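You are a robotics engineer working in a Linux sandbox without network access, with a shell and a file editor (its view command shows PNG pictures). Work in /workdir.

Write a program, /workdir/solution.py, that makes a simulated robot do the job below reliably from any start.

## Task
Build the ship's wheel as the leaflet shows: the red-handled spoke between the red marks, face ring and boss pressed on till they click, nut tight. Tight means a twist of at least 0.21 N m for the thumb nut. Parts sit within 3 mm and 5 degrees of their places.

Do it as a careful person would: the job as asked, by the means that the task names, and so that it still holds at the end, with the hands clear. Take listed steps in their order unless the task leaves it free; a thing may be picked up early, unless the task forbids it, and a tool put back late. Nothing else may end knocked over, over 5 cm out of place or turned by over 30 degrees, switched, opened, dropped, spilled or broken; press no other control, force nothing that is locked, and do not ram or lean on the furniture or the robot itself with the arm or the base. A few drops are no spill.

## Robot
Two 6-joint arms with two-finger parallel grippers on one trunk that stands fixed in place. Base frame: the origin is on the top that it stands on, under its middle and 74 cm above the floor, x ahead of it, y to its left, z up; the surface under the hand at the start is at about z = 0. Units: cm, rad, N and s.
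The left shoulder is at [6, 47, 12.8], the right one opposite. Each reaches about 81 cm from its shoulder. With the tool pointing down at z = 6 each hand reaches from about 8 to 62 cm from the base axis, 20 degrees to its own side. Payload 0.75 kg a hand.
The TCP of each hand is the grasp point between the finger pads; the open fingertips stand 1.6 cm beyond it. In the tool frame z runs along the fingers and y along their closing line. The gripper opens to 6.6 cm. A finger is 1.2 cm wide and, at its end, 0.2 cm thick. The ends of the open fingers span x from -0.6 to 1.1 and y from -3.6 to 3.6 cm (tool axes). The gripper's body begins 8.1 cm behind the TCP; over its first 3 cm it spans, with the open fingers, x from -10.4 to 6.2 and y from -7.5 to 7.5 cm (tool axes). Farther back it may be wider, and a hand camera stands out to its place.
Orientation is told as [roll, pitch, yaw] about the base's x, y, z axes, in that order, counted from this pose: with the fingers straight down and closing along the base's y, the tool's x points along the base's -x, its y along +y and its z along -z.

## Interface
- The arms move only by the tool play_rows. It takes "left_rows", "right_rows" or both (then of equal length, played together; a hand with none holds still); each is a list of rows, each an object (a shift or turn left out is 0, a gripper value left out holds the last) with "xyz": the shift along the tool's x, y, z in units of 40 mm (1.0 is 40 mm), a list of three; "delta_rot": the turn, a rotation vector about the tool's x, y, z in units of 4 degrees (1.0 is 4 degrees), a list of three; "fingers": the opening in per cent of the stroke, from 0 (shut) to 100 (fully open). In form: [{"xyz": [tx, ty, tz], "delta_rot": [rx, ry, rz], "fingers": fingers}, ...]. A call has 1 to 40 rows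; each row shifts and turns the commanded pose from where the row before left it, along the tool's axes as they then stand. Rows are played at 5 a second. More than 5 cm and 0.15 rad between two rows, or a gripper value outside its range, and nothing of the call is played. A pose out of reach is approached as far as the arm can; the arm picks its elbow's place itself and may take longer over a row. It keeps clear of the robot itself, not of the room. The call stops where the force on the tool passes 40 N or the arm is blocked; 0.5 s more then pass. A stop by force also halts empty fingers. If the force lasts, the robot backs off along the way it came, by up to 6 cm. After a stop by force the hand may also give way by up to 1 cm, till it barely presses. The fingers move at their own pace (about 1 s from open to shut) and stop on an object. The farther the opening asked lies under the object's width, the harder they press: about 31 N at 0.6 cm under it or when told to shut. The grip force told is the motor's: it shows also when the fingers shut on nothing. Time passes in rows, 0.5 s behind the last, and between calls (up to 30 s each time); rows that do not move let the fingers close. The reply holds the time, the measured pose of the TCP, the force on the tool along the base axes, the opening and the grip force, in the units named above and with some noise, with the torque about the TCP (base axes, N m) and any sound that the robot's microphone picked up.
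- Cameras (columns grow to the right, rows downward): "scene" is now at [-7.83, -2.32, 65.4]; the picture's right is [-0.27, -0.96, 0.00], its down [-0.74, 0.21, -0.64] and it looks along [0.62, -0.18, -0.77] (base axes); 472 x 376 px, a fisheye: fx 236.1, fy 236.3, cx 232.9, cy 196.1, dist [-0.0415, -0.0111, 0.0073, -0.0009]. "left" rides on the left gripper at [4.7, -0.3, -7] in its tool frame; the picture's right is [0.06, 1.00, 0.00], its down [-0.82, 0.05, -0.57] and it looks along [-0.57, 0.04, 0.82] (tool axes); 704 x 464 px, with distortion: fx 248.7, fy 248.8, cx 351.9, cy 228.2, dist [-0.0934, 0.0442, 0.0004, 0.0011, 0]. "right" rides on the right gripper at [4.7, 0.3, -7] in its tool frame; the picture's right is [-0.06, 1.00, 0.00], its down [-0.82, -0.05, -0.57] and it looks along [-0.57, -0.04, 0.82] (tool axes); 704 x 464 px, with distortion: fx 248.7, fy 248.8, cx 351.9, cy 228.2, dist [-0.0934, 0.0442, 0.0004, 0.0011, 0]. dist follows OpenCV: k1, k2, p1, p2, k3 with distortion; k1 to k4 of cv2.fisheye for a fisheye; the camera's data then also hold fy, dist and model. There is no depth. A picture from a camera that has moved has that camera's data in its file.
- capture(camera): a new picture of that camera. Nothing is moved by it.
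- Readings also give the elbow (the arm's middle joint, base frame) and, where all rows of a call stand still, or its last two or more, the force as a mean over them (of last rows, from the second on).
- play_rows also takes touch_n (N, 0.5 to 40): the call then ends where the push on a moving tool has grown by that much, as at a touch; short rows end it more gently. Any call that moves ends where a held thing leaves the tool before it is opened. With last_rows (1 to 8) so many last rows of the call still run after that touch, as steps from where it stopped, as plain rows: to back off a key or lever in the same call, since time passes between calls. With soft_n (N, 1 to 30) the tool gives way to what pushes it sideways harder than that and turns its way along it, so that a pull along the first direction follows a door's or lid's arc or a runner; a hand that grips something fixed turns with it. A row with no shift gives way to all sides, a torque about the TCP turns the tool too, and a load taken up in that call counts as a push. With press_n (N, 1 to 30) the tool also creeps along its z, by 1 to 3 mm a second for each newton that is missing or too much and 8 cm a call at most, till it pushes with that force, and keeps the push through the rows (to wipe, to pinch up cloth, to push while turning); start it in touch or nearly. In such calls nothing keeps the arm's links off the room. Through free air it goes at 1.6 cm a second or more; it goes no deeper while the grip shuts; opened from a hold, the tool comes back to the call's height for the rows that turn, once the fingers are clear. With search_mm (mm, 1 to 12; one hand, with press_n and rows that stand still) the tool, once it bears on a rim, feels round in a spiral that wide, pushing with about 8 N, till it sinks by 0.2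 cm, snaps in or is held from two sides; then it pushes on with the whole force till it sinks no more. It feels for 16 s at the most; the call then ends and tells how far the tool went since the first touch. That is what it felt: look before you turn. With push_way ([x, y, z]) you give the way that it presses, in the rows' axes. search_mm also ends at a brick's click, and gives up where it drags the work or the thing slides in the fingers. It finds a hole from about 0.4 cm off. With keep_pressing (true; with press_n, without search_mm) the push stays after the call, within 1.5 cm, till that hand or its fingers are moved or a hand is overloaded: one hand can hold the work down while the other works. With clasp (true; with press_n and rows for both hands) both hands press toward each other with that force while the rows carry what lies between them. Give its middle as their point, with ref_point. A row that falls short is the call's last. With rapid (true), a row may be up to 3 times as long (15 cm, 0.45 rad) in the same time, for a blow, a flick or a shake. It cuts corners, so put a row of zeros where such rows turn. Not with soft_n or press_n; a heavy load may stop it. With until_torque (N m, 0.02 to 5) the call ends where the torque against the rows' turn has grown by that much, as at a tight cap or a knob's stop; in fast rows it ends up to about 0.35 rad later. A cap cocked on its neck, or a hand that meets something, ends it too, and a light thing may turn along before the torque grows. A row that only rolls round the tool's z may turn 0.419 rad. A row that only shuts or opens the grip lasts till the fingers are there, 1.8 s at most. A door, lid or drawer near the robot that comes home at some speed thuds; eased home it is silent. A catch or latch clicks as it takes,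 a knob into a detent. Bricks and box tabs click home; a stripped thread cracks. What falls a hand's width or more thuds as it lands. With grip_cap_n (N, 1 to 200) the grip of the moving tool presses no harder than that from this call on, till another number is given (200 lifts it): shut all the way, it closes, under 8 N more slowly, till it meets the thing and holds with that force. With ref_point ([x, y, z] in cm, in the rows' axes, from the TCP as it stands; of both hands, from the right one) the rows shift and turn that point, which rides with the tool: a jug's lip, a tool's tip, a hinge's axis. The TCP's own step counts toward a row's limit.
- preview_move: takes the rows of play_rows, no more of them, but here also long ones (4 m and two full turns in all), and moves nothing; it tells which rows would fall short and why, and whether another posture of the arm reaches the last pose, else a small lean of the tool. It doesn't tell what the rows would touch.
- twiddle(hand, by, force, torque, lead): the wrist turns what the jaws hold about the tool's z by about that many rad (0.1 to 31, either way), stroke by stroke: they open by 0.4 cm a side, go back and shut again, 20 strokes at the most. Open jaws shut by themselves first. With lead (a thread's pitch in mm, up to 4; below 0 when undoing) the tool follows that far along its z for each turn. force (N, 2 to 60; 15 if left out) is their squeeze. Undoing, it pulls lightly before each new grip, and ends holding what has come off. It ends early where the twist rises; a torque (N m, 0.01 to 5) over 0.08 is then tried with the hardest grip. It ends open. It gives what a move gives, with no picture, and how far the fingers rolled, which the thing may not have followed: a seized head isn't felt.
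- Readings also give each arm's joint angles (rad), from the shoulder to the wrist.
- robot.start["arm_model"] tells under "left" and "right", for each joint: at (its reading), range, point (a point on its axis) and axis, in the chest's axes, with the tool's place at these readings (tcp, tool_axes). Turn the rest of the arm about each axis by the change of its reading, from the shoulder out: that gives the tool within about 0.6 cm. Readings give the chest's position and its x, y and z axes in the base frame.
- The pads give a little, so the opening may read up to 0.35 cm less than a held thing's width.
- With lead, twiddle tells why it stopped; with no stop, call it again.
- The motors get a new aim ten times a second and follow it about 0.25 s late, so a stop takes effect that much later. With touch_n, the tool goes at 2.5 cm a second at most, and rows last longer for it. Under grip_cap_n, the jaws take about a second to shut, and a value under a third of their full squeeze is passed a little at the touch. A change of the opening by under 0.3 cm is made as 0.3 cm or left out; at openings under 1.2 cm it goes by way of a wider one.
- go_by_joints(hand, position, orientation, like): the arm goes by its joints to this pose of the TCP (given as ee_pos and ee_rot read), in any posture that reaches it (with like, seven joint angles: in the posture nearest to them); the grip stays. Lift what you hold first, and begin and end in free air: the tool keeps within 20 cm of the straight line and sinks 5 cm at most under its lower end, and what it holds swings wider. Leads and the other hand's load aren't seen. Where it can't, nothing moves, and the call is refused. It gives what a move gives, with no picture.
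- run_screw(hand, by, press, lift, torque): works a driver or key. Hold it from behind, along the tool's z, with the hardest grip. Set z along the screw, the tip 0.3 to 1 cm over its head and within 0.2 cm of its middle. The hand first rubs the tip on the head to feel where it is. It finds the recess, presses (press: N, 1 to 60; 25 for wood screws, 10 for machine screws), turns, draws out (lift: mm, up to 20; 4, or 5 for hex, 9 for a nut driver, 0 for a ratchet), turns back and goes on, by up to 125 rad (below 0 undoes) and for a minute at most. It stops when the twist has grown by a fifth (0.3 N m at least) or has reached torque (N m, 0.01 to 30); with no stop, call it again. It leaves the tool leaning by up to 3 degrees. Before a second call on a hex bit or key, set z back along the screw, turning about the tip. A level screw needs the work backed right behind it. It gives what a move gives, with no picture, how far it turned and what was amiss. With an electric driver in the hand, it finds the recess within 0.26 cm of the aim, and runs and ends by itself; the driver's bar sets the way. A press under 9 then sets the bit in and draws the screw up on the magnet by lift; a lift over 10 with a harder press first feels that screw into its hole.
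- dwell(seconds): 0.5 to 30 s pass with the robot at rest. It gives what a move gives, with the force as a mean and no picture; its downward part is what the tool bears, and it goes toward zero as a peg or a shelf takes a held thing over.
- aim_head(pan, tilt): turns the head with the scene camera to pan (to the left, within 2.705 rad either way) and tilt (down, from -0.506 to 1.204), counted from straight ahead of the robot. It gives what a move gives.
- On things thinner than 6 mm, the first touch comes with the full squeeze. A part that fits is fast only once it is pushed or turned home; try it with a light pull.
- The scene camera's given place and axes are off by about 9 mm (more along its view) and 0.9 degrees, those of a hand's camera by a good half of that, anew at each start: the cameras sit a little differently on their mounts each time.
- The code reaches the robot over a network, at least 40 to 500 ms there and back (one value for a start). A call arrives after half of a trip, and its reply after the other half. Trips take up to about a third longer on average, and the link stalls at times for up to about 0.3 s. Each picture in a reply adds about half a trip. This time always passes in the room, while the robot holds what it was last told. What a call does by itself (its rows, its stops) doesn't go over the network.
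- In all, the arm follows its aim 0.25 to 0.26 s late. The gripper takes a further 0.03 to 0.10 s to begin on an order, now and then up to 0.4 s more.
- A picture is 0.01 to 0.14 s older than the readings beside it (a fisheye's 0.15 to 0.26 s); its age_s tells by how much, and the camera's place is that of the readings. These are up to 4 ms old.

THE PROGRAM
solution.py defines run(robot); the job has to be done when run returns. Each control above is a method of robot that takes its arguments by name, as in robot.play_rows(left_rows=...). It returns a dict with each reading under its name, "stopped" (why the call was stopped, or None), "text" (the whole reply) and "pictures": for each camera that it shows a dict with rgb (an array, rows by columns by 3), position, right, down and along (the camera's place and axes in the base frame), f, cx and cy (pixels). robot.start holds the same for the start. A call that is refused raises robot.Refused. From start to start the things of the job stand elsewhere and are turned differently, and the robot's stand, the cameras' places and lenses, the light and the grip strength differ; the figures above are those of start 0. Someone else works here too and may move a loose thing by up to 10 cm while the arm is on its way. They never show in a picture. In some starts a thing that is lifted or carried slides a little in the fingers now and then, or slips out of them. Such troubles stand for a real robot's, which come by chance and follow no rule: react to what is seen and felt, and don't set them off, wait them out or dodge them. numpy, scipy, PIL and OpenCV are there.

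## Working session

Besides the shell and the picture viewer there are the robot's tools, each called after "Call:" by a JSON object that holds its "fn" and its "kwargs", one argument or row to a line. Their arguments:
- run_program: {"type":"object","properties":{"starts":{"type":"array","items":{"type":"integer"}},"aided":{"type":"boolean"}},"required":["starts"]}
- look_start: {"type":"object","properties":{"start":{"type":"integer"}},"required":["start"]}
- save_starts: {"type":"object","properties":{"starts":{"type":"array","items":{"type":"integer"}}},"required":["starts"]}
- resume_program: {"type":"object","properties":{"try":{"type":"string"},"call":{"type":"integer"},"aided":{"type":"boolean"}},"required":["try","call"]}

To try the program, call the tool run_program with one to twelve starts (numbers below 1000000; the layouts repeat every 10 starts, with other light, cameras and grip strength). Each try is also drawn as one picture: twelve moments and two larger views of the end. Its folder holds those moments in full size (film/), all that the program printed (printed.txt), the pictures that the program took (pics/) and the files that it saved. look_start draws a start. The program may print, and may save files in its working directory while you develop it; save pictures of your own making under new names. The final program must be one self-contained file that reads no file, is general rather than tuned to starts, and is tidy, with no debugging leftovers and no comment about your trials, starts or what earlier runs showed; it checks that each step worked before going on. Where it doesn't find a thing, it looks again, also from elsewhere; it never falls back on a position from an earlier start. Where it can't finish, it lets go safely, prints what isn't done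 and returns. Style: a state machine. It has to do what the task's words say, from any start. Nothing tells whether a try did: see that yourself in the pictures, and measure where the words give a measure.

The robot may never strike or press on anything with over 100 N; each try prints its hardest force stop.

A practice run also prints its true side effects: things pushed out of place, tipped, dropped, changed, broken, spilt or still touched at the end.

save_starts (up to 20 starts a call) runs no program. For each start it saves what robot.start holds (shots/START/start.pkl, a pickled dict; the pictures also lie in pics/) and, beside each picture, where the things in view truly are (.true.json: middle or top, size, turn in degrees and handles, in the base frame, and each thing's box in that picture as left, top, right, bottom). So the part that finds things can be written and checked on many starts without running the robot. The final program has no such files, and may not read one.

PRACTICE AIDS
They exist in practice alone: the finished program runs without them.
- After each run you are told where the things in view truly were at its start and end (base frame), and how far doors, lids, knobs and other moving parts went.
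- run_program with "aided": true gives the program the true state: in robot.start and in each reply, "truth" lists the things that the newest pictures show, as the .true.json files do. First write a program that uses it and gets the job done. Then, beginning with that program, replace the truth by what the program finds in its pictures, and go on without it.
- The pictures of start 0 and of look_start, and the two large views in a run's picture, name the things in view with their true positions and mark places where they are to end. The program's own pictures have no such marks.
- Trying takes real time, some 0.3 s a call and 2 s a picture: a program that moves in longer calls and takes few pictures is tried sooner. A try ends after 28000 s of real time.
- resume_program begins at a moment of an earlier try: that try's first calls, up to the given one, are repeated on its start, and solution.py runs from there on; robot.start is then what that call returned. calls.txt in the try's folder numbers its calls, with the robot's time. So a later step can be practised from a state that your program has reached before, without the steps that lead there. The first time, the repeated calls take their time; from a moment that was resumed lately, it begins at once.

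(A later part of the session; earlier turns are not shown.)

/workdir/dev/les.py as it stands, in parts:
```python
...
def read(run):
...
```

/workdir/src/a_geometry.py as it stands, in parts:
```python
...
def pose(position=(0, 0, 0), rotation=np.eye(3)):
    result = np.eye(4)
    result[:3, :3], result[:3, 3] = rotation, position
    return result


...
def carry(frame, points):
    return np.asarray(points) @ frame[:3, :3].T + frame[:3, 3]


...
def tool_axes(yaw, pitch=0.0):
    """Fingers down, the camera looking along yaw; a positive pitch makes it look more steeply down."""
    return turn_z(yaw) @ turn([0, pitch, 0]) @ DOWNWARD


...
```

```bash
cd /workdir && sed -n 331,660p src/f_job.py
```

```text
        return lifted(shifted(self.lying @ self.grasp, 4 * UP), 7.5)

    def approach(self):
        arm = self.arm
        if self.part is RING:
            goal = viewpoint(arm, self.lying[:3, 3], 21, bearing(-(self.lying @ self.grasp)[:, 0]))
            if goal is not None:
                arm.travel(goal)
                if not self.sight_lying():
                    return self.plan_grasp
        arm.travel(self.over_grasp())
        arm.set_opening(self.step.gape)
        for _ in range(4):
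            if not self.sight_lying():
                return self.plan_grasp
            miss = difference(self.over_grasp(), arm.tool)
            if norm(miss[:2]) < 0.3 and abs(miss[2]) < 1 and norm(miss[3:]) < 0.04:
                break
            arm.move(self.over_grasp())
        return self.grip

    def grip(self):
        arm, goal = self.arm, self.lying @ self.grasp
        self.note_try()
        self.handled = True
        for _ in range(3):
            arm.move(shifted(goal, 2.1 * UP), shifted(goal, 1.6 * UP), step=0.8)
            if norm(difference(shifted(goal, 1.6 * UP), arm.tool)[:3]) < 0.2:
                break
        arm.move(goal, step=0.5, free=False)
        arm.ease()
        if difference(arm.tool, goal)[2] > 0.4:
            raise Trouble("something is in the way of the fingers")
        arm.set_opening(0)
        self.picked_at, self.held, self.goes = arm.tool, inv(arm.tool) @ self.lying, 0
        self.held[1, 3] = inv(self.grasp)[1, 3]
        if DEBUG: DEBUG.log("gripped", arm.opening, DEBUG.mm(offset(inv(self.grasp), self.held)))  #DBG
        self.feel_held()
        arm.move(shifted(arm.tool, 3 * UP), step=1)
        self.feel_held()
        return self.carry

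    def feel_held(self):
        if not self.holding:
            raise Trouble("it is not in the fingers")

    # Putting it on the wheel

    def goal(self, height):
        """The tool's pose for the held part to be that high over its place."""
        return self.wheel_at[self.arm] @ shifted(self.place, height * UP) @ inv(self.held)

    def watch_from_the_side(self, arm):
        axes = turn([-0.5 * arm.sign, 0, 0]) @ tool_axes(0, 0.25)
        eye = self.wheel_at[arm][:3, 3] + 4 * UP - 24 * axes @ [-0.3, 0, 0.95]
        arm.set_opening(Arm.STROKE)
        arm.travel(pose(eye - axes @ arm.mount[:3, 3], axes), 16)

    def carry(self):
        arm = self.arm
        if self.part is RING and not self.goes:
            self.watch_from_the_side(self.other)
            self.sight_wheel(self.other, self.other.look())
        self.place, self.goes = self.best_place(arm, inv(self.held), arm.tool, {})[1], self.goes + 1
        arm.travel(self.goal(max(self.step.hover + 1, 4)))
        return self.line_up

    def measure(self):
        """Sees the held part and the wheel in one picture; gives the part's offset from its place."""
        arm = self.arm
        self.feel_held()
        view = arm.look()
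        if self.part is RING:
            eye = self.other
            view = eye.look()
            fit = RING.fit(view, [self.wheel_at[eye] @ inv(self.wheel_at[arm]) @ arm.tool @ self.held], 0)
        else:
            eye = arm
            fit = self.part.in_fingers(view, arm.tool, self.held, self.step.play)
        if DEBUG: DEBUG.log("held", fit.quality, fit.count, DEBUG.mm(offset(inv(self.grasp), inv(arm.tool) @ self.wheel_at[arm] @ inv(self.wheel_at[eye]) @ fit.pose)))  #DBG
        if not fit.good(0.4 if self.part is BOSS else 0.5):
            raise Trouble("it can't be made out in the fingers")
        self.sight_wheel(eye, view.without(self.part.shape, fit.pose))
        on_wheel = inv(self.wheel_at[eye]) @ fit.pose
        self.held = inv(arm.tool) @ self.wheel_at[arm] @ on_wheel
        miss = offset(self.place, on_wheel)
        if self.part not in (RING, SPOKE, RED_SPOKE):
            self.place, miss[5] = self.place @ level((0, 0, 0), miss[5]), 0
        if DEBUG: DEBUG.log("  off", DEBUG.mm(miss), DEBUG.brief(self.part, self.step))  #DBG
        return miss

    def line_up(self):
        """Each correction ends with a way down, so that the arm learns the leads that it needs for lowering."""
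        arm, hover = self.arm, self.step.hover
        miss = self.measure()
        if norm(miss[:2]) > 1:
            arm.move(self.goal(miss[2]))
        for round_ in range(10):
            arm.move(self.goal(hover + 0.6), self.goal(hover), step=0.5 if round_ else 0.8)
            miss, slack = self.measure(), 1 + 0.15 * round_
            if (norm(miss[:2]) < 0.07 * slack and abs(miss[2] - hover) < 0.25 * slack
                    and norm([*miss[3:5], 2 * miss[5]]) < 0.02 * slack):
                return self.lower
        raise Trouble("it can't be lined up")

    def lower(self):
        arm, rest = self.arm, self.step.rest
        for height in (self.step.hover - 1.2, rest)[self.part is not PLATE:]:
            arm.move(self.goal(height - 0.2), step=0.35, free=False)
            miss = self.measure()
            if miss[2] > height + 0.2:
                arm.push(4)
                miss = self.measure()
            if miss[2] > height + 0.3 or norm(miss[:2]) > 0.3:
                raise Trouble("it has caught on something")
        return self.press_held_boss if self.part is BOSS else self.release

    def release(self):
        arm = self.arm
        self.held = None
        arm.ease()
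        arm.set_opening(min(self.step.width + 1.5, Arm.STROKE))
        arm.move(shifted(arm.tool, 4 * UP), step=1)
        return self.check

    def check(self):
        eye = self.other if self.part is RING else self.arm
        view = eye.look()
        self.hint = (self.wheel_at[eye] @ self.step.place)[:3, 3]
        self.sight_wheel(eye, view.without(self.part.shape, self.wheel_at[eye] @ self.step.place))
        if not self.seen_in_place(self.step, eye, view) and not self.fast:
            raise Trouble("it isn't seen in its place")
        return self.fasten

    # Fastening it

    def fasten(self):
        ways = {RING: self.press_ring, NUT: self.screw_nut, BOSS: self.find_part if self.pressed else self.press_loose_boss}
        if self.part in ways and not self.fast:
            return ways[self.part]
        if len(self.steps) == 1:
            return self.finish
        self.done.append(self.steps.pop(0))
        self.take_up_step()
        return self.survey if self.part is RING else self.find_part

    @staticmethod
    def set_down_on(arm, goal):
        arm.set_opening(0)
        arm.travel(shifted(goal, 1.6 * UP))
        for _ in range(2):
            arm.move(shifted(goal, 1.5 * UP), shifted(goal, 0.9 * UP), step=0.5)
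        arm.move(shifted(goal, -0.1 * UP), step=0.5, free=False)

    def press(self, arms, forces):
        """Pushes harder and harder, up to one stage beyond the click."""
        for force in forces:
            clicked = self.fast
            play({arm: arm.rows_to_push(force, 5) + STILL for arm in arms})
            if DEBUG: DEBUG.log("press", force, self.fast, [(arm.tool[:3, 3], arm.reply[arm.side + "_ft_force"]) for arm in arms])  #DBG
            if clicked:
                break
        play({arm: arm.rows_to_push(0, 5) for arm in arms})

    def press_ring(self):
        """Both hands press on the ring, opposite each other, so that it goes down level."""
        across = heading(PI / 2 + (0, 0.35, -0.35)[self.step.setbacks % 3])
        for arm in (self.arm, self.other):
            outward = arm.sign * across
            spot = self.wheel_at[arm][:3, 3] + 8.5 * outward + 4.7 * UP
            leaning = pose(spot, turn(0.2 * np.cross(UP, outward)))
            self.set_down_on(arm, leaning @ grasp_at(0 * UP, bearing(across) - PI / 2))
        self.press(self.arms, (10, 16, 22, 28))
        for arm in self.arms:
            arm.rise(10.5)
        if not self.fast:
            raise Trouble("it doesn't click")
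        self.watch_from_the_side(self.other)
        return self.check

    def press_held_boss(self):
        self.press([self.arm], (6, 11, 16))
        self.pressed = False
        return self.release

    def press_loose_boss(self):
        """Out of the fingers the boss can right itself on the stud; their shut tips press it home."""
        arm, self.pressed = self.arm, True
        top = carry(self.wheel_at[arm] @ self.step.place, (BOSS_SHAPE.height + self.step.rest) * UP)
        yaw = bearing(top - arm.shoulder)
        self.set_down_on(arm, min((grasp_at(top, yaw, pitch) for pitch in (0, -0.2, -0.4)),
                                  key=lambda goal: strain(arm, goal) + tilt(goal @ pose(rotation=DOWNWARD))))
        self.press([arm], (8, 14, 20, 26))
        arm.rise(11.5)
        if not self.fast:
            raise Trouble("it doesn't click")
        return self.check

    def around_nut(self, height):
        """The upright tool around the nut at that height over its seat, with the wrist wound back for a stroke."""
        nut = carry(self.wheel_at[self.arm] @ self.step.place, height * UP)
        return grasp_at(nut + 0.27 * UP, bearing(nut - self.arm.shoulder) + self.SWING)

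    def sight_nut(self, height):
        """The height over its seat of the nut on the stud."""
        arm = self.arm
        view = arm.look()
        self.sight_wheel(arm, view.without(NUT_SHAPE, self.wheel_at[arm] @ shifted(self.step.place, height * UP)))
        seat = self.wheel_at[arm] @ self.step.place
        fit = max((fit_outline(view, NUT_SHAPE, shifted(seat, start * UP), (0.03, 0.03, 1, 0.005, 0.005, 0.001))
                   for start in (height, 0.1, 0.7)), key=Fit.merit)
        if DEBUG: DEBUG.log("nut", fit.quality, DEBUG.mm(offset(seat, fit.pose)), DEBUG.brief(NUT))  #DBG
        if not fit.good(0.5):
            raise Trouble("it isn't seen on the stud")
        return offset(seat, fit.pose)[2]

    def screw_nut(self):
        """Runs the nut down stroke by stroke with the nearer arm, and tightens it."""
        self.use(min(self.arms, key=lambda arm: norm(self.wheel_at[arm][:3, 3] - arm.shoulder) - 3 * (arm is self.arm)))
        arm, heights, twists = self.arm, [self.step.rest], []
        arm.set_opening(self.step.gape)
        arm.travel(shifted(self.around_nut(heights[-1]), 2 * UP))
        while len(twists) < 3 and self.twist < self.TIGHT + 0.07:
            heights.append(self.sight_nut(heights[-1]))
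            if len(heights) > 22 or (len(heights) > 6 and heights[-1] > max(0.1, heights[-6] - 0.12)):
                raise Trouble("it doesn't run down the thread")
            goal = self.around_nut(heights[-1])
            arm.move(goal, step=0.7)
            arm.settle(goal, 0.1)
            arm.set_opening(0)
            if abs(arm.opening - self.step.width) > 0.35:
                raise Trouble("it is not in the fingers")
            start = arm.joints[5]
            play({arm: arm.rows_to_push(4, 3)})
            stroke = arm.rows_to_roll(2 * self.SWING, 0.3 if heights[-1] > 0.25 else 0.14)
            if play({arm: stroke}, until_torque=0.12) and heights[-1] < 0.25:
                twists.append(self.tighten())
                self.twist = max(twists)
            arm.ease()
            arm.set_opening(self.step.gape)
            if len(twists) < 3 and self.twist < self.TIGHT + 0.07:
                play({arm: arm.rows_to_roll(-abs(arm.joints[5] - start), 0.35) + STILL})
        arm.move(shifted(arm.tool, 4 * UP), step=1)
        if not self.fast:
            raise Trouble("it doesn't get tight")
        return self.check

    def tighten(self):
        """Creeps on with the nut, pressing the wheel onto the table so that it stays; gives the greatest twist."""
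        arm, twist = self.arm, 0
        height = arm.tool[2, 3]
        arm.push(10)
        for _ in range(13):
            play({arm: arm.rows_to_roll(0.04, 0.03) + STILL})
            if DEBUG: DEBUG.log("creep", arm.tool[2, 3] - height, arm.opening, arm.reply[arm.side + "_ft_force"], arm.reply[arm.side + "_moment"])  #DBG
            if arm.tool[2, 3] < height - 0.3:
                break
            twist = max(twist, arm.reply[arm.side + "_moment"][2] - self.WRIST_FRICTION)
            if twist > self.TIGHT + 0.07:
                break
        return twist

    # After trouble, and the end

    def put_back(self):
        """Sets the held part down where it was taken from."""
        arm = self.arm
        if self.part is RING:
            park(self.other)
        goal = self.lying @ inv(self.held)
        goal = goal if arm.solve(goal) is not None else self.picked_at
        arm.travel(shifted(goal, 2 * UP))
        arm.settle(shifted(goal, 2 * UP))
        arm.move(goal, step=0.5, free=False)
        self.hint, self.handled = self.lying[:3, 3], False

    def free_hands(self):
        """Lets go where the hands are and lifts them."""
        self.held = None
        for arm in (self.arm, self.other):
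            arm.ease()
            if arm is self.arm and arm.opening < self.step.gape - 0.3:
                arm.set_opening(self.step.gape)
            arm.rise(11.5)

    def recover(self):
        """A part that is still held gets further goes and is then put back. Else the hands let go and look anew."""
        if isinstance(self.trouble, PartLost):
            return self.find_part
        self.arm.ease()
        if self.holding and not self.fast:
            if self.goes < 3 and not isinstance(self.trouble, WheelLost):
                return self.carry
            if self.step.setbacks % 4:
                self.put_back()
        elif self.held is not None:
            self.hint = (self.arm.tool @ self.held)[:3, 3] * [1, 1, 0] + 2 * UP
        self.free_hands()
        return self.find_wheel if self.uncalibrated or isinstance(self.trouble, WheelLost) else self.survey

    def withdraw(self):
        for arm in (self.arm, self.other):
            try:
                park(arm)
            except (Trouble, self.robot.Refused) as trouble:
                print(f"The {arm.side} hand stays where it is: {trouble}.")

    def give_up(self):
        for action in (self.put_back, self.free_hands)[not self.holding or self.fast:]:
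            try:
                action()
            except (Trouble, self.robot.Refused) as trouble:
                print(f"While letting go: {trouble}.")
        self.withdraw()
        print("Not done: " + ", ".join(step.part.name for step in self.steps) + ".")

    def finish(self):
        self.withdraw()
        print("The wheel is built.")


def run(robot):
    Job(robot).run()
```

```bash
cd /workdir && cat dev/debug.py && cat build.py && cat dev/full.py && cat dev/y5.py && cat dev/y4.py
```

```text
import pickle, time, os
np.set_printoptions(precision=3, suppress=True, linewidth=220)
class Spy:
    def __init__(s, robot):
        s.r = robot; s.start = robot.start; s.Refused = robot.Refused; s.n = 0; s.t = robot.start.get('time', 0); s.truth = robot.start.get('truth')
    def __getattr__(s, name):
        def call(**k):
            brief = {a: (len(b) if a.endswith('rows') and isinstance(b, list) else b) for a, b in k.items() if a not in ('like', 'position', 'orientation')}
            try: r = getattr(s.r, name)(**k)
            except s.Refused as e:
                DEBUG.log('REFUSED', name, brief, e); raise
            s.n += 1; s.t = r.get('time', s.t); s.truth = r.get('truth') or s.truth
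            if name == 'capture': s.rgb = r['pictures'][k['camera']]
            extra = {a: b for a, b in r.items() if not a.startswith(('left_', 'right_', 'chest', 'head', 'left joints', 'right joints')) and a not in ('time', 'text', 'pictures', 'truth', 'taken') and b is not None}
            h = k.get('hand') or ('left' if 'left_rows' in k else 'right')
            print(s.n, s.t, name, brief, *([r[h + '_ee_pos'], 'F', r[h + '_ft_force'], 'M', r[h + '_moment'], r[h + '_opening'], r[h + '_grip_force']] if h + '_ee_pos' in r else []), extra or '', file=DEBUG.calls, flush=True)
            extra.pop('stops so far', None)
            if extra: DEBUG.log('   >>', name, str(extra)[:300])
            return r
        return call
class Debug:
    def __init__(s):
        s.f = open('log.txt', 'w'); s.calls = open('mycalls.txt', 'w'); s.les = open('lessons.txt', 'w'); s.k = 0; s.robot = None; os.makedirs('v', exist_ok=True); s.pending = None
    def wrap(s, robot):
        s.robot = Spy(robot); return s.robot
    def log(s, *a):
        print('[%d %.0f v%d]' % (s.robot.n, s.robot.t, s.k), *[np.round(x, 3) if isinstance(x, (float, np.floating)) else x for x in a], file=s.f, flush=True)
    def view(s, arm, view):
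        s.flush(); s.k += 1; view.number = s.k; view.fits = []; pic = s.robot.rgb
        cv2.imwrite('v/%03d.jpg' % s.k, pic['rgb'][..., ::-1], [1, 95])
        s.pending = (view, dict({a: b for a, b in pic.items() if a != 'rgb'}, pose=view.pose.copy(), tool=view.tool, hidden=cv2.imencode('.png', view.hidden)[1], side=arm and arm.side, opening=arm and arm.opening, truth=s.robot.truth))
        s.flush()
    def flush(s):
        if s.pending: pickle.dump(dict(s.pending[1], fits=s.pending[0].fits), open('v/%03d.pkl' % s.pending[0].number, 'wb'))
    def fit(s, view, frame, points, found, name):
        if hasattr(view, 'fits'): view.fits.append((name, frame, view.project(carry(frame, points)).astype(np.float16), found))
    def lesson(s, arm, goal, ways):
        print(s.robot.n, arm.side[0], ways.astype(int), ((goal - arm.joints) * 1000).round(1), (10 * difference(arm.chain.forward(goal), arm.chain.forward(arm.joints))[:3]).round(1), (arm.learnt * 1000).round(0).ravel(), file=s.les, flush=True)
    def spring(s, arm, stopped):
        if not hasattr(s, 'sp'): s.sp = open('spring.txt', 'w')
        a = arm.chain.inverse(arm.aim, arm.joints)
        if a is None or stopped: return
        tau = arm.chain.jacobian(arm.joints).T @ np.r_[np.array(arm.reply[arm.side + '_ft_force']) / 100, arm.reply[arm.side + '_moment']]
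        print(s.robot.n, arm.sign, int(arm.aim_known), *np.round(np.r_[a - arm.joints, arm.lead(arm.joints, np.zeros(6)), tau, arm.joints], 5), file=s.sp, flush=True)
    def true(s, name):
        return [t for t in (s.robot.truth or []) if t['name'] == name]
DEBUG = Debug()
def _mm(six): return np.r_[six[:3] * 10, np.degrees(six[3:])].round(1)
def _brief(part, step=None):
    name = {'boss': 'red boss', 'red-handled spoke': 'red handled spoke'}.get(part.name, part.name); w = DEBUG.true('wheel back')
    T = DEBUG.true(name)
    if name == 'spoke' and w: T = [t for t in T if norm(np.subtract(t['centre'], w[0]['centre'])) < 13 and abs(wrap(np.radians(t['yaw'] - w[0]['yaw']) - bearing((step or DEBUG.job.step).place[:, 0]))) < .35]
    return ' '.join('T%s %d/%d' % (np.round(np.array(t['centre']) - ([*w[0]['centre'][:2], 0] if w and name != 'wheel back' else 0), 1).tolist(), t['yaw'], t['tilt']) for t in T)
def _state(job, state):
    DEBUG.job = job; DEBUG.log('==', state.__name__, job.part.name if job.steps else '', len(job.steps), job.arm.side)
DEBUG.mm, DEBUG.brief, DEBUG.state = _mm, _brief, _state
def _trouble(job, trouble):
    DEBUG.log('!! TROUBLE', trouble)
    try:
        r = job.robot.r.capture(camera='scene'); DEBUG.robot.n += 1
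        cv2.imwrite('v/%03d_scene.jpg' % DEBUG.k, r['pictures']['scene']['rgb'][..., ::-1], [1, 95])
        name = {'boss': 'red boss', 'red-handled spoke': 'red handled spoke'}.get(job.part.name, job.part.name)
        DEBUG.log('   truth', [(t['centre'], t['yaw'], t['tilt']) for t in r.get('truth') or [] if t['name'] in (name, 'wheel back')])
    except Exception as e: DEBUG.log('   no scene', e)
DEBUG.trouble = _trouble
"""build.py [dev file ...]: with files, a practice build; without, the final one."""
import sys, glob, re
text = ''.join(open(f).read() for f in sorted(glob.glob('/workdir/src/*.py')))
if len(sys.argv) > 1:
    text += '\n\n' + open('/workdir/dev/debug.py').read()
    for f in sys.argv[1:]: text += '\n\n' + open('/workdir/dev/' + f).read()
else:
    text = ''.join(l for l in text.splitlines(True) if not l.rstrip().endswith('#DBG'))
    assert 'DEBUG' not in text
compile(text, 'solution.py', 'exec')
open('/workdir/solution.py', 'w').write(text)
print(len(text.splitlines()), 'lines')
def run(robot):
    job = Job(DEBUG.wrap(robot))
    try: job.run()
    finally: DEBUG.flush()
def run(robot):
    robot = DEBUG.wrap(robot)
    arms = Arm(robot, "right"), Arm(robot, "left")
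    Arm.learn = lambda self: None
    for a in arms: park(a)
    rng = np.random.default_rng(int(abs(robot.start['left_ee_pos'][1]) * 100)); rec = []
    for arm in arms:
        def gbj(aim):
            arm.aim = arm.chain.forward(aim); arm.aim_known = False; arm.restore_aim(); return arm.aim_known
        n = 0
        while n < 12:
            spot = (rng.uniform(20, 40), arm.sign * (rng.uniform(-8, 12) if n % 3 else rng.uniform(20, 45)), 11)
            G = pose(spot, tool_axes(rng.uniform(-3, 3), rng.choice([0, 0, .2, -.2, .4, -.4])))
            if strain(arm, G) > 1 or arm.chain.unfold(arm.solve(G))[1][2][1] * arm.sign > 51: continue
            n += 1
            try: arm.travel(G, 13)
            except Trouble as e: DEBUG.log(e); continue
            g = arm.solve(G)
            for k in range(14):
                goal = g + rng.normal(size=6) * np.array([5, 8, 12, 8, 10, 10]) / 1000
                if k % 2: goal = arm.solve(shifted(G, (rng.normal() * .15, rng.normal() * .15, (k % 4 - 2) * rng.uniform(.2, .8))))
                if goal is None: continue
                before = arm.joints; ways = np.sign(goal - before)
                aim = goal + arm.lead(goal, ways); t = arm.reply['time']
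                if gbj(aim):
                    tool, P, A = arm.chain.unfold(arm.joints)
                    rec.append(dict(side=arm.side, n=n, k=k, before=before, goal=goal, aim=aim, q=arm.joints, read=np.array(arm.reply[arm.side + '_joint angles'])[Chain.LIVE], tool=tool, P=P, A=A, J=arm.chain.jacobian(arm.joints), dt=arm.reply['time'] - t))
            pickle.dump(rec, open('rec.pkl', 'wb'))
        park(arm)
def run(robot):
    robot = DEBUG.wrap(robot)
    arms = Arm(robot, "right"), Arm(robot, "left")
    for a in arms: park(a)
    arm = arms[1]
    Arm.learn = lambda self: None
    def say(tag, goal):
        DEBUG.log(tag.ljust(10), ((goal - arm.joints) * 1000).round(0), (10 * difference(arm.chain.forward(goal), arm.chain.forward(arm.joints))[:3]).round(1), arm.joints[2].round(2))
    def gbj(aim):
        arm.aim = arm.chain.forward(aim); arm.aim_known = False; arm.restore_aim()
    for spot in ((18.3, -7.5, 8), (30, -3, 8)):
        G = pose(spot, tool_axes(1.08)); H = shifted(G, 2 * UP)
        arm.travel(G)
        g, h = arm.solve(G), arm.solve(H); w = np.sign(g - h) * (np.abs(g - h) > .0004); DEBUG.log('change', (g - h) * 1000)
        for mode in ('rows2', 'rows8', 'slow', 'gbj'):
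            gbj(g + arm.lead(g, 0 * w))
            for _ in range(4):
                for tag, a, b, ways in (('up', g, h, -w), ('down', h, g, w)):
                    end = b + arm.lead(b, ways)
                    if mode == 'gbj': gbj(end)
                    else:
                        rows = arm.rows_to([a + arm.lead(a, ways)]) + arm.rows_to([end], 16 if mode == 'slow' else 4) + [{}] * (8 if mode == 'rows8' else 2)
                        play({arm: rows})
                    say(mode + ' ' + tag, b)
                    play({arm: arm.rows_to([b + arm.lead(b, 0 * w)])})
```

```bash
cd /workdir && cat src/d_parts.py && wc -l src/*.py && ls runs | tail -30
```

```text
# ---------------------------------------------------------------- finding the parts

class Part:
    """A kind of thing: its shape, and the colours that it shows at given points (probes).

    It is looked for at the given heights, by the edges at the height of its face, on a grid of that cell.
    least is the share of its outline that has to be found.
    """
    DOUBT = (1, 1, 1, 0.05, 0.05, 0.001)
    SIDES = [pose()]
    LEANS = [pose(rotation=turn(0.25 * heading(k * PI / 3))) for k in range(6)]
    SWINGS = np.arange(-4, 5) * 0.1
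    YAWS = (0,)

    def __init__(self, name, shape, probes, face, heights=(0.6, 4), cell=0.15, least=0.55):
        self.name, self.shape, self.probes = name, shape, probes
        self.face, self.heights, self.cell, self.least = face, heights, cell, least

    def looks_right(self, view, frame):
        """Whether the colours are right, as far as they are in sight."""
        seen = [(test, view.colours(carry(frame, points))) for points, test in self.probes]
        return all(len(colours) == 0 or test(colours).mean() > 0.45 for test, colours in seen)

    def shows_colours(self, view, frame):
        return all(len(view.colours(carry(frame, points))) > len(points) / 3 for points, _ in self.probes)

    def confirms(self, view, fit):
        return fit.good(self.least) and -0.6 < fit.pose[2, 3] < 9 and self.looks_right(view, fit.pose)

    def fit(self, view, guesses, reach):
        return best_fit(view, self.shape, guesses, self.DOUBT, reach)

    def locate(self, view, guess, reach):
        """Fits the part about a guess whose distance and tilt are in doubt."""
        def about(frames):
            return self.fit(view, [shifted(frame, farther * unit(frame[:3, 3] - view.eye))
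                                   for frame in frames for farther in (0, -0.5, 0.5, -1, 1)], reach)

        fit = max((about([guess @ side]) for side in self.SIDES), key=Fit.merit)
        for frames in ([levelled(fit.pose)], [levelled(guess) @ side @ lean for side in self.SIDES for lean in self.LEANS]):
            if frames and fit.good(0.25) and not fit.good(0.8):
                other = about(frames)
                fit = other if other.merit() > 1.07 * fit.merit() else fit
        return fit

    def in_fingers(self, view, tool, held, play):
        """Fits the part in the fingers; where it doesn't look as before, it is searched for as if it had slid."""
        fit = fit_outline(view, self.shape, tool @ held, play)
        if fit.good(0.85):
            return fit
        slid = [tool @ pose((0, 0, 1 + drop), turn([0, angle, 0])) @ pose((0, 0, -1)) @ held
                for drop in (0, -0.4, 0.4) for angle in self.SWINGS]
        other = self.fit(view, slid, 30)
        between_fingers = abs((inv(tool) @ other.pose - held)[1, 3]) < 0.3
        if DEBUG: DEBUG.log("  slid?", fit.quality, other.quality, DEBUG.mm(offset(fit.pose, other.pose)))  #DBG
        return other if between_fingers and other.merit() > 1.15 * fit.merit() and other.good() else fit

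    def sweep(self, view, middle, half, height, count):
        """The places on a level plane at which the picture looks most like this part."""
        plane = pose((middle[0], middle[1], height + self.face))
        colours, seen, places = view.laid_onto(plane, half, self.cell)
        border = int(10 / self.cell) + 2
        size = len(seen)
        maps = np.pad(edge_maps(colours) * seen, ((0, 0), (border, border), (border, border)))
        shades = [np.pad(cv2.GaussianBlur((test(colours) * seen).astype(np.float32), (0, 0), 1), border)
                  for _, test in self.probes]
        outline = self.shape.outline(np.array([0.5, 0, 500]))
        outline = outline[np.abs(outline[:, 2] - self.face) < 0.35]
        outline = outline[::1 + len(outline) // 70]

        def mean_at(layers, points):
            cells = (points[:, :2] / self.cell).round().astype(int) + border
            return sum(layer[y:y + size, x:x + size] for layer, (x, y) in zip(layers, cells)) / len(cells)

        best, yaws = np.zeros((size, size), np.float32), np.zeros((size, size))
        for yaw in self.YAWS:
            turned = level((0, 0, 0), yaw)
            edges = moved(turned, outline)
            score = 2 * mean_at([maps[b] for b in direction_bins(np.cross(edges[:, 3:], UP))], edges)
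            for shade, (points, _) in zip(shades, self.probes):
                score += mean_at([shade] * len(points), carry(turned, points)) / len(shades)
            yaws[score > best], best = yaw, np.maximum(best, score)
        found = []
        for _ in range(count):
            cell = np.unravel_index(best.argmax(), best.shape)
            found.append(level(carry(plane, places[cell]) - self.face * UP, yaws[cell]))
            best[norm(places - places[cell], axis=-1) < 1.2] = 0
        return found

    def find_all(self, view, middle, half, wanted):
        """Fits of the parts of this kind that lie about the middle, in places that are wanted."""
        fits = []
        for height in self.heights:
            guesses = []
            for guess in self.sweep(view, middle, half, height, 40):
                if (len(guesses) < 4 and wanted(guess) and self.looks_right(view, guess)
                        and not any(self.overlap(guess, other) for other in guesses)):
                    guesses.append(guess)
            fits += [fit for fit in (self.locate(view, guess, 6) for guess in guesses)
                     if self.confirms(view, fit) and self.shows_colours(view, fit.pose) and wanted(fit.pose)]
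            if any(fit.good(0.75) for fit in fits):
                break
        return fits

    def overlap(self, one, other):
        return norm((one - other)[:2, 3]) < self.shape.radius


class Spoke(Part):
    DOUBT = (1, 1, 1, 0.001, 0.05, 0.1)
    SIDES = [pose(), level((5.2, 0, 0), PI)]
    LEANS = [nudge((0, 0, 0, 0, slope, 0)) for slope in (0.2, -0.2, 0.4, -0.4)]
    YAWS = np.arange(0, 2 * PI, 0.07)

    def __init__(self, name, handle_colour):
        shank, handle = (line_edge((start, 0, 0.3), (end, 0, 0.3), 6)[:, :3] for start, end in ((-4, 4.6), (5, 9)))
        super().__init__(name, SPOKE_SHAPE, [(shank, is_spoke_wood), (handle, handle_colour)], 0, (2.3, 0.9, 4))

    def overlap(self, one, other):
        middle = carry(inv(one) @ other, (2.6, 0, 0))
        return abs(middle[0] - 2.6) < 8 and abs(middle[1]) < 0.9 and abs(one[:3, 0] @ other[:3, 0]) > 0.97


class Boss(Part):
    """A dome's outline doesn't show how it leans."""
    DOUBT = (1, 1, 1, 0.003, 0.003, 0.001)
    LEANS, SWINGS = [], [0]


class Ring(Part):
    """The ring's edges lie close together, so its eyelets are found first."""
    DOUBT = (1, 1, 1, 0.1, 0.1, 0.2)

    def locate(self, view, guess, reach):
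        return self.fit(view, [guess], reach)

    def fit(self, view, guesses, reach):
        guess, cell = guesses[0], 0.06
        plane = guess @ pose(EYELETS[0][2] * UP)
        colours, seen, places = view.laid_onto(plane, 11, cell)
        radius = np.hypot(*np.mgrid[-12:13, -12:13]) * cell
        pattern = -1.5 * (radius < 0.27) + ((radius > 0.33) & (radius < 0.53)) - 0.3 * (radius > 0.61)
        match = np.pad(cv2.matchTemplate(np.log(colours[..., 1] + 20), pattern.astype(np.float32),
                                         cv2.TM_CCOEFF_NORMED), 12) * seen
        peaks = (match > 0.5) & (match == cv2.dilate(match, np.ones((15, 15))))
        peaks &= np.abs(norm(places, axis=-1) - WheelShape.PIN_CIRCLE) < 1.3
        spots, strengths = places[peaks], match[peaks] ** 3
        if len(spots) < 2:
            return Fit(guess)
        angles = bearing(spots.T)
        agreement = (np.abs(wrap(angles - angles[:, None], PI / 2)) < 0.2) * strengths
        yaw = wrap(angles[agreement.sum(1).argmax()], PI / 2)
        guess = guess @ level((0, 0, 0), yaw)
        near = [(np.abs(wrap(angles - yaw - k * PI / 2)) < 0.2) * strengths for k in range(4)]
        eyelets = [eyelet for eyelet, weights in zip(EYELETS, near) if weights.any()]
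        pixels = view.project(carry(plane, [spots[weights.argmax()] for weights in near if weights.any()]))
        if len(eyelets) < 2:
            return Fit(guess)
        change = least_squares(lambda six: np.r_[2 * (view.project(carry(guess @ nudge(six), eyelets)) - pixels).ravel(),
                                                 six / self.DOUBT], np.zeros(6), loss="soft_l1").x
        return fit_outline(view, self.shape, guess @ nudge(change), self.DOUBT, (2, 2, 2))


SPOKE = Spoke("spoke", is_spoke_wood)
RED_SPOKE = Spoke("red-handled spoke", is_red)
RING = Ring("face ring", RING_SHAPE, [(circle(8.5, 1.2), is_dark_wood)], 1.1, (1.2, 3.6), cell=0.25)
PLATE = Part("hub plate", PLATE_SHAPE, [(circle(1.6, 1, 12), is_brass)], 0.95)
NUT = Part("thumb nut", NUT_SHAPE, [(circle(0.95, 1, 12), is_grey)], 1, cell=0.1)
BOSS = Boss("boss", BOSS_SHAPE, [(circle(0.7, 1.55, 12), is_red)], 0.9, cell=0.12, least=0.75)


class Wheel(Part):
    """The wheel back, with what has been put on it."""
    MARKS = np.array([(x, y, 3.25) for x in (7.8, 8.5, 9.1) for y in (-1.7, -1.1, 1.1, 1.7)]
                     + [(x, 0, 3.0) for x in (11, 12, 13)])

    def __init__(self, parts=()):
        super().__init__("wheel back", WheelShape(parts), [(circle(8.5, 3.25), is_dark_wood), (circle(5.2, 2.3), is_blue)],
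                         3.25, cell=0.3)

    def follow(self, view, guess):
        """Fits the wheel near where it was."""
        spread = (1, 1, 1, 0.05, 0.05, 0.05)
        fit = fit_outline(view, self.shape, guess, spread)
        if fit.good(0.7):
            return fit
        return max(fit, best_fit(view, self.shape, [guess], spread, 20), key=lambda one: one.quality)

    def find(self, view, middle, yaw=None):
        """Fits the wheel wherever it lies about the middle; the red marks or the red handle tell its turn."""
        middle = self.sweep(view, middle, 16, 0, 1)[0][:3, 3]
        guesses = [level(middle + height * UP, yaw) for yaw in np.arange(9) * PI / 36 for height in (-1.2, 0, 1.2)]
        fits = [fit_outline(view, self.shape, guess, (2, 2, 2, 0.1, 0.1, 0.1), (10, 8, 6, 4, 3, 2))
                for guess in search_outline(view, self.shape, guesses, 12, 4)]
        frame = max(fits, key=lambda one: one.quality, default=Fit(guesses[0])).pose
        turns = [frame @ level((0, 0, 0), k * PI / 4) for k in range(8)]
        red = [is_red(view.colours(carry(one, self.MARKS))).sum() for one in turns]
        if max(red) >= 2:
            return self.follow(view, turns[np.argmax(red)])
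        if yaw is not None:
            return self.follow(view, min(turns, key=lambda one: abs(wrap(bearing(one[:, 0]) - yaw))))
        return Fit(frame)
  121 src/a_geometry.py
  240 src/b_view.py
  152 src/c_models.py
  204 src/d_parts.py
  316 src/e_arm.py
  653 src/f_job.py
 1686 total
009_start10
010_start10
011_start1
011_start13
012_start1
012_start13
013_start1
013_start19
014_start22
014_start23
014_start24
014_start25
014_start26
014_start27
015_start20
015_start21
015_start28
015_start29
015_start33
015_start34
016_start20
016_start28
017_start20
017_start28
018_start20
019_start33
020_start33
021_start20
022_start21
022_start29
```

```bash
cd /workdir && ls dev/ && for f in dev/y2.py dev/y3.py; do echo "--- $f"; cat $f; done; head -c 5000 runs/020_start33/log.txt
```

```text
base0.py
base1.py
bench_find.py
col1.py
core.py
debug.py
e1.py
e2.py
e3.py
e4.py
ffit.py
full.py
kerr.py
kerr2.py
kin.py
lathe.py
lathe2.py
lathe3.py
lathe4.py
les.py
lg.sh
lib.py
models.py
mont.py
sag.py
show.py
sub.py
wba.py
wfit.py
x1.py
x2.py
x3.py
x4.py
x5.py
x6.py
y1.py
y1a.py
y2.py
y3.py
y4.py
y5.py
y5a.py
--- dev/y2.py
def run(robot):
    robot = DEBUG.wrap(robot)
    arms = Arm(robot, "right"), Arm(robot, "left")
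    for a in arms: park(a)
    arm = arms[1]
    Arm.learn = lambda self: None
    def say(tag):
        goal, ways = arm.lesson
        DEBUG.log(tag.ljust(8), ways.astype(int), ((goal - arm.joints) * 1000).round(0), (10 * difference(arm.chain.forward(goal), arm.chain.forward(arm.joints))[:3]).round(1), arm.joints[2].round(2))
    rack = pose((28, 30, 8), tool_axes(0.05))
    for k, (spot, yaw) in enumerate((((18.3, -5.8, 8), 1.08), ((25, 3, 8), -2.0), ((18.3, -5.8, 8), 1.08), ((21, -1, 8), 0.3))):
        G = pose(spot, tool_axes(yaw))
        for _ in range(2):
            arm.travel(rack); say('rack')
            arm.travel(G); say('wheel')
        for rep in range(2):
            for _ in range(3):
                arm.move(shifted(G, .6 * UP), G, step=.5); say('updown')
            arm.move(shifted(G, 2 * UP), step=.5); say('up')
            arm.move(G, step=.5); say('down')
            arm.move(shifted(G, -1.6 * UP), step=.35); say('lower')
            arm.move(G, step=.5); say('up')
            if rep == 0 and k % 2:
                arm.aim_known = False; arm.restore_aim(); DEBUG.log('restored')
            elif rep == 0: break
    r = robot.preview_move(left_rows=[{}]); DEBUG.log(r['text'])
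--- dev/y3.py
def run(robot):
    DEBUG.wrap(robot)
    arms = Arm(robot, "right"), Arm(robot, "left")
    for a in arms: park(a)
    arm = arms[0]; out = open('pre.txt', 'w')
    for yaw in (0, .8, 1.57, 2.4, 2.9, -.8, -1.57, -2.4):
        arm.travel(pose((32, -45, 14), tool_axes(yaw)), 14)
        arm.aim_known = False; arm.restore_aim()
        for z in (2.5, 7.5, 12):
            for pitch in (-.4, -.2, 0, .2, .4):
                at = arm.aim; rows = []
                for r in np.arange(27, 7.4, -.5):
                    G = pose((6 + r, -47, z), tool_axes(yaw, pitch)); s = inv(at) @ G; at = G
                    rows.append({"xyz": (s[:3, 3] / 4).tolist(), "delta_rot": (np.degrees(turn_vector(s[:3, :3])) / 4).tolist()})
                try: r = robot.preview_move(right_rows=rows)
                except robot.Refused as e: print(yaw, z, pitch, 'REFUSED', e, file=out, flush=True); continue
                print(yaw, z, pitch, repr(r['text']), [k for k in r], file=out, flush=True)
```

```bash
cd /workdir && ls runs/020_start33 runs/019_start33; head -c 1500 runs/020_start33/pre.txt; echo; wc runs/020_start33/pre.txt
```

```text
runs/019_start33:
calls.txt
film
film.png
lessons.txt
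log.txt
mycalls.txt
pics
pre.txt
printed.txt
solution.py
v

runs/020_start33:
calls.txt
film
film.png
lessons.txt
log.txt
mycalls.txt
pics
pre.txt
printed.txt
solution.py
v
0 2.5 -0.4 "right hand would fall short: row 16, 17, 18, 19, 20, 21, 22, 23, 24, 25, 26, 27, 28, 29, 30, 31, 32, 33, 34, 35, 36, 37, 38, 39, 40 (row 16: the arm would meet the robot's body; short by 0.3 cm and 0.0 rad; no clear posture reaches the last pose from here)" ['stopped', 'text', 'right hand would fall short', 'truth', 'pictures']
0 2.5 -0.2 "right hand would fall short: row 21, 22, 23, 24, 25, 26, 27, 28, 29, 30, 31, 32, 33, 34, 35, 36, 37, 38, 39, 40 (row 21: the arm would meet the robot's body; short by 0.5 cm and 0.0 rad; no clear posture reaches the last pose from here)" ['stopped', 'text', 'right hand would fall short', 'truth', 'pictures']
0 2.5 0 "right hand would fall short: row 29, 30, 31, 32, 33, 34, 35, 36, 37, 38, 39, 40 (row 29: the arm would meet the robot's body; short by 0.7 cm and 0.0 rad; no clear posture reaches the last pose from here)" ['stopped', 'text', 'right hand would fall short', 'truth', 'pictures']
0 2.5 0.2 "right hand would fall short: row 31, 32, 33, 34, 35, 36, 37, 38, 39, 40 (row 31: the arm would meet the robot's body; short by 0.7 cm and 0.0 rad; no clear posture reaches the last pose from here)" ['stopped', 'text', 'right hand would fall short', 'truth', 'pictures']
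0 2.5 0.4 "right hand would fall short: row 32, 33, 34, 35, 36, 37, 38, 39, 40 (row 32: the arm would meet the robot's body; short by 0.5 cm and 0.0 rad; no clear posture reaches the last pose from here)" ['stopped', 'text', 'right hand would fall short', 'truth', 'pi
  120  6523 34409 runs/020_start33/pre.txt
```

```bash
cd /workdir && export OMP_NUM_THREADS=1 OPENBLAS_NUM_THREADS=1 && cat > dev/basefit.py <<'E'
import re, numpy as np
exec(open('/workdir/src/a_geometry.py').read())
rows=[]
for l in open('/workdir/runs/020_start33/pre.txt'):
    a=l.split(); yaw,z,p=map(float,a[:3])
    m=re.search(r'\(row (\d+): ([^;]*); short by ([\d.]+) cm',l)
    if not m: rows.append((yaw,z,p,7,'none')); continue
    rows.append((yaw,z,p,27-.5*(int(m[1])-1)+float(m[3]),m[2]))
BODY = np.array([(-10.4, 0, -9), (6.2, 0, -8)] + [(x, y, -9) for x in (-3, 3) for y in (-7.5, 0, 7.5)])
FING = np.array([(x,y,z) for x in (-3,3) for y in (-6,6) for z in (0,-5)])
def limit(yaw,z,p,pts,half,top):
    for r in np.arange(27,6.9,-.1):
        P=carry(pose((r,0,z),tool_axes(yaw,p)),pts)
        c=np.maximum(np.abs(P[:,:2]).max(1)-half,P[:,2]-top).min()
        if c<0: return r
    return 7
pts=np.vstack([BODY,FING])
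for yaw,z,p,r,why in rows:
    if z<10: print(yaw,z,p,round(r,1),round(limit(yaw,z,p,pts,9.3,10.5),1),why[-14:])
E
python3 dev/basefit.py | column -c 200
```

```text
bash: column: command not found
Exception ignored on flushing sys.stdout:
BrokenPipeError: [Errno 32] Broken pipe
```

```bash
cd /workdir && export OMP_NUM_THREADS=1 OPENBLAS_NUM_THREADS=1 && python3 dev/basefit.py | cut -c1-28 | paste - - - - -
```

```text
0.0 2.5 -0.4 19.8 18.1 e rob	0.0 2.5 -0.2 17.5 16.9 e rob	0.0 2.5 0.0 13.7 12.3 e robo	0.0 2.5 0.2 12.7 12.2 e robo	0.0 2.5 0.4 12.0 12.0 e robo
0.0 7.5 -0.4 13.1 12.0 e rob	0.0 7.5 -0.2 12.6 12.2 e rob	0.0 7.5 0.0 12.4 12.3 e robo	0.0 7.5 0.2 12.3 12.2 e robo	0.0 7.5 0.4 12.5 12.0 e robo
0.8 2.5 -0.4 18.2 19.0 e rob	0.8 2.5 -0.2 17.7 16.3 e rob	0.8 2.5 0.0 17.2 15.6 e robo	0.8 2.5 0.2 16.4 15.6 e robo	0.8 2.5 0.4 15.6 15.5 e robo
0.8 7.5 -0.4 15.5 15.5 e rob	0.8 7.5 -0.2 15.3 15.6 e rob	0.8 7.5 0.0 15.0 15.6 e robo	0.8 7.5 0.2 14.8 15.6 e robo	0.8 7.5 0.4 14.8 15.5 e robo
1.57 2.5 -0.4 18.0 16.8 e ro	1.57 2.5 -0.2 17.2 15.3 e ro	1.57 2.5 0.0 17.2 15.3 e rob	1.57 2.5 0.2 17.1 15.3 e rob	1.57 2.5 0.4 17.0 16.7 e rob
1.57 7.5 -0.4 16.1 15.3 e ro	1.57 7.5 -0.2 15.8 15.3 e ro	1.57 7.5 0.0 15.7 15.3 e rob	1.57 7.5 0.2 15.5 15.3 e rob	1.57 7.5 0.4 15.5 15.3 e rob
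2.4 2.5 -0.4 15.3 15.3 e rob	2.4 2.5 -0.2 16.3 15.5 e rob	2.4 2.5 0.0 17.2 15.5 e robo	2.4 2.5 0.2 17.9 18.1 e robo	2.4 2.5 0.4 20.6 18.9 e robo
2.4 7.5 -0.4 14.6 15.3 e rob	2.4 7.5 -0.2 14.7 15.5 e rob	2.4 7.5 0.0 15.0 15.5 e robo	2.4 7.5 0.2 15.5 15.5 e robo	2.4 7.5 0.4 16.0 15.3 e robo
2.9 2.5 -0.4 12.8 13.4 e rob	2.9 2.5 -0.2 13.7 13.5 e rob	2.9 2.5 0.0 15.1 13.6 e robo	2.9 2.5 0.2 19.0 20.9 e robo	2.9 2.5 0.4 25.4 22.0 e robo
2.9 7.5 -0.4 12.9 13.4 e rob	2.9 7.5 -0.2 13.0 13.5 e rob	2.9 7.5 0.0 13.2 13.6 e robo	2.9 7.5 0.2 15.1 13.5 e robo	2.9 7.5 0.4 17.1 13.4 e robo
-0.8 2.5 -0.4 18.6 19.0 e ro	-0.8 2.5 -0.2 17.9 16.3 e ro	-0.8 2.5 0.0 17.3 15.6 e rob	-0.8 2.5 0.2 16.6 15.6 e rob	-0.8 2.5 0.4 15.8 15.5 e rob
-0.8 7.5 -0.4 16.0 15.5 e ro	-0.8 7.5 -0.2 15.7 15.6 e ro	-0.8 7.5 0.0 15.5 15.6 e rob	-0.8 7.5 0.2 15.1 15.6 e rob	-0.8 7.5 0.4 15.0 15.5 e rob
-1.57 2.5 -0.4 17.0 16.8 e r	-1.57 2.5 -0.2 17.0 15.3 e r	-1.57 2.5 0.0 17.1 15.3 e ro	-1.57 2.5 0.2 17.2 15.3 e ro	-1.57 2.5 0.4 18.1 16.7 e ro
-1.57 7.5 -0.4 15.6 15.3 e r	-1.57 7.5 -0.2 15.5 15.3 e r	-1.57 7.5 0.0 15.6 15.3 e ro	-1.57 7.5 0.2 15.8 15.3 e ro	-1.57 7.5 0.4 16.0 15.3 e ro
-2.4 2.5 -0.4 15.1 15.3 e ro	-2.4 2.5 -0.2 16.2 15.5 e ro	-2.4 2.5 0.0 17.0 15.5 e rob	-2.4 2.5 0.2 17.6 18.1 e rob	-2.4 2.5 0.4 20.6 18.9 e rob
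-2.4 7.5 -0.4 14.4 15.3 e ro	-2.4 7.5 -0.2 14.5 15.5 e ro	-2.4 7.5 0.0 14.7 15.5 e rob	-2.4 7.5 0.2 15.0 15.5 e rob	-2.4 7.5 0.4 15.4 15.3 e rob
```

```bash
cd /workdir && export OMP_NUM_THREADS=1 OPENBLAS_NUM_THREADS=1 && cat >> dev/basefit.py <<'E'
print('-----')
from scipy.optimize import minimize
data=[r for r in rows if r[1]<10]
def lim(yaw,z,p,pts,half,top):
    P=carry(pose((0,0,z),tool_axes(yaw,p)),pts)
    # along each segment of the silhouette, the lowest x among the points below the top
    P=P[P[:,2]<top]
    return half-P[:,0].min()
def shape(v):
    a=np.array([(x,y,1) for x in (-v[0],v[0]) for y in (-v[1],v[1])]); b=np.array([(x,y,-8) for x in (-v[2],v[2]) for y in (-v[3],v[3])])
    ends=[(a,b)]
    t=np.linspace(0,1,10)[:,None,None]
    pts=[(a*(1-t)+b*t).reshape(-1,3)]
    pts.append(np.array([(x,0,-v[4]) for x in np.linspace(-10.4,6.2,12)]))
    return np.vstack(pts)
def cost(v):
    pts=shape(v); e=np.array([lim(y,z,p,pts,9.3,v[5])-r for y,z,p,r,_ in data]); return np.abs(e).mean()
best=min((minimize(cost,np.array([3,6,4,7.5,8.5,11])+np.random.randn(6)*.4,method='Nelder-Mead') for _ in range(6)),key=lambda r:r.fun)
print(best.x,best.fun)
for v in (best.x,[2.7,5.6,3.6,8,8.3,11.0]):
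    pts=shape(v); e=np.array([lim(y,z,p,pts,9.3,v[5])-r for y,z,p,r,_ in data]); print(e.round(1).reshape(-1,10))
E
python3 dev/basefit.py | sed -n '/-----/,$p'
```

```text
-----
[ 2.08942029  5.21731735  4.70625912  8.17326828 10.97281409  8.87174481] 0.5207255065015131
[[-3.  -2.5 -0.3 -0.6 -0.4 -0.3  0.  -0.4 -0.7 -0.9]
 [ 2.2  1.2  0.4 -0.  -0.   0.7  0.7  0.4  0.1  0. ]
 [-0.5 -0.1 -0.4  0.   0.5 -0.6 -0.3 -0.5  0.  -0. ]
 [ 0.  -0.1  0.2  0.9 -0.3  0.1  0.1  0.2  0.4  0.1]
 [-0.   0.   0.  -2.3 -2.7 -0.1 -0.1  0.1 -1.1 -2.9]
 [ 1.8  1.   0.3 -0.2 -0.2  0.2  0.3 -0.1 -0.2 -0.2]
 [ 0.5  0.1 -0.3 -0.1 -0.6 -0.1  0.  -0.4 -0.3 -0.5]
 [ 0.2 -0.   0.4  1.2 -0.3  0.3  0.3  0.5  0.9  0.7]]
[[-1.6 -0.5  1.8 -0.6  0.2  1.2  0.6  0.  -0.2 -0.3]
 [ 1.3  0.9  0.3 -0.1 -0.3  2.4  1.7  1.2  0.9  0.5]
 [-0.7  0.1  0.1  0.2  0.3  0.4  0.4  0.3  0.7  1. ]
 [-0.1 -0.3  0.2  0.6 -1.2  0.6  0.8  1.1  1.4  1.8]
 [ 0.6 -0.3  4.3  1.8 -3.7  0.5  0.4  0.7 -0.3 -1.2]
 [ 0.9  0.7  0.2 -0.3 -0.5  1.9  1.3  0.7  0.6  0.3]
 [ 0.3  0.3  0.2  0.1 -0.8  0.9  0.7  0.4  0.4  0.5]
 [ 0.1 -0.2  0.4  0.9 -1.2  0.8  1.   1.4  1.9  2.4]]
```

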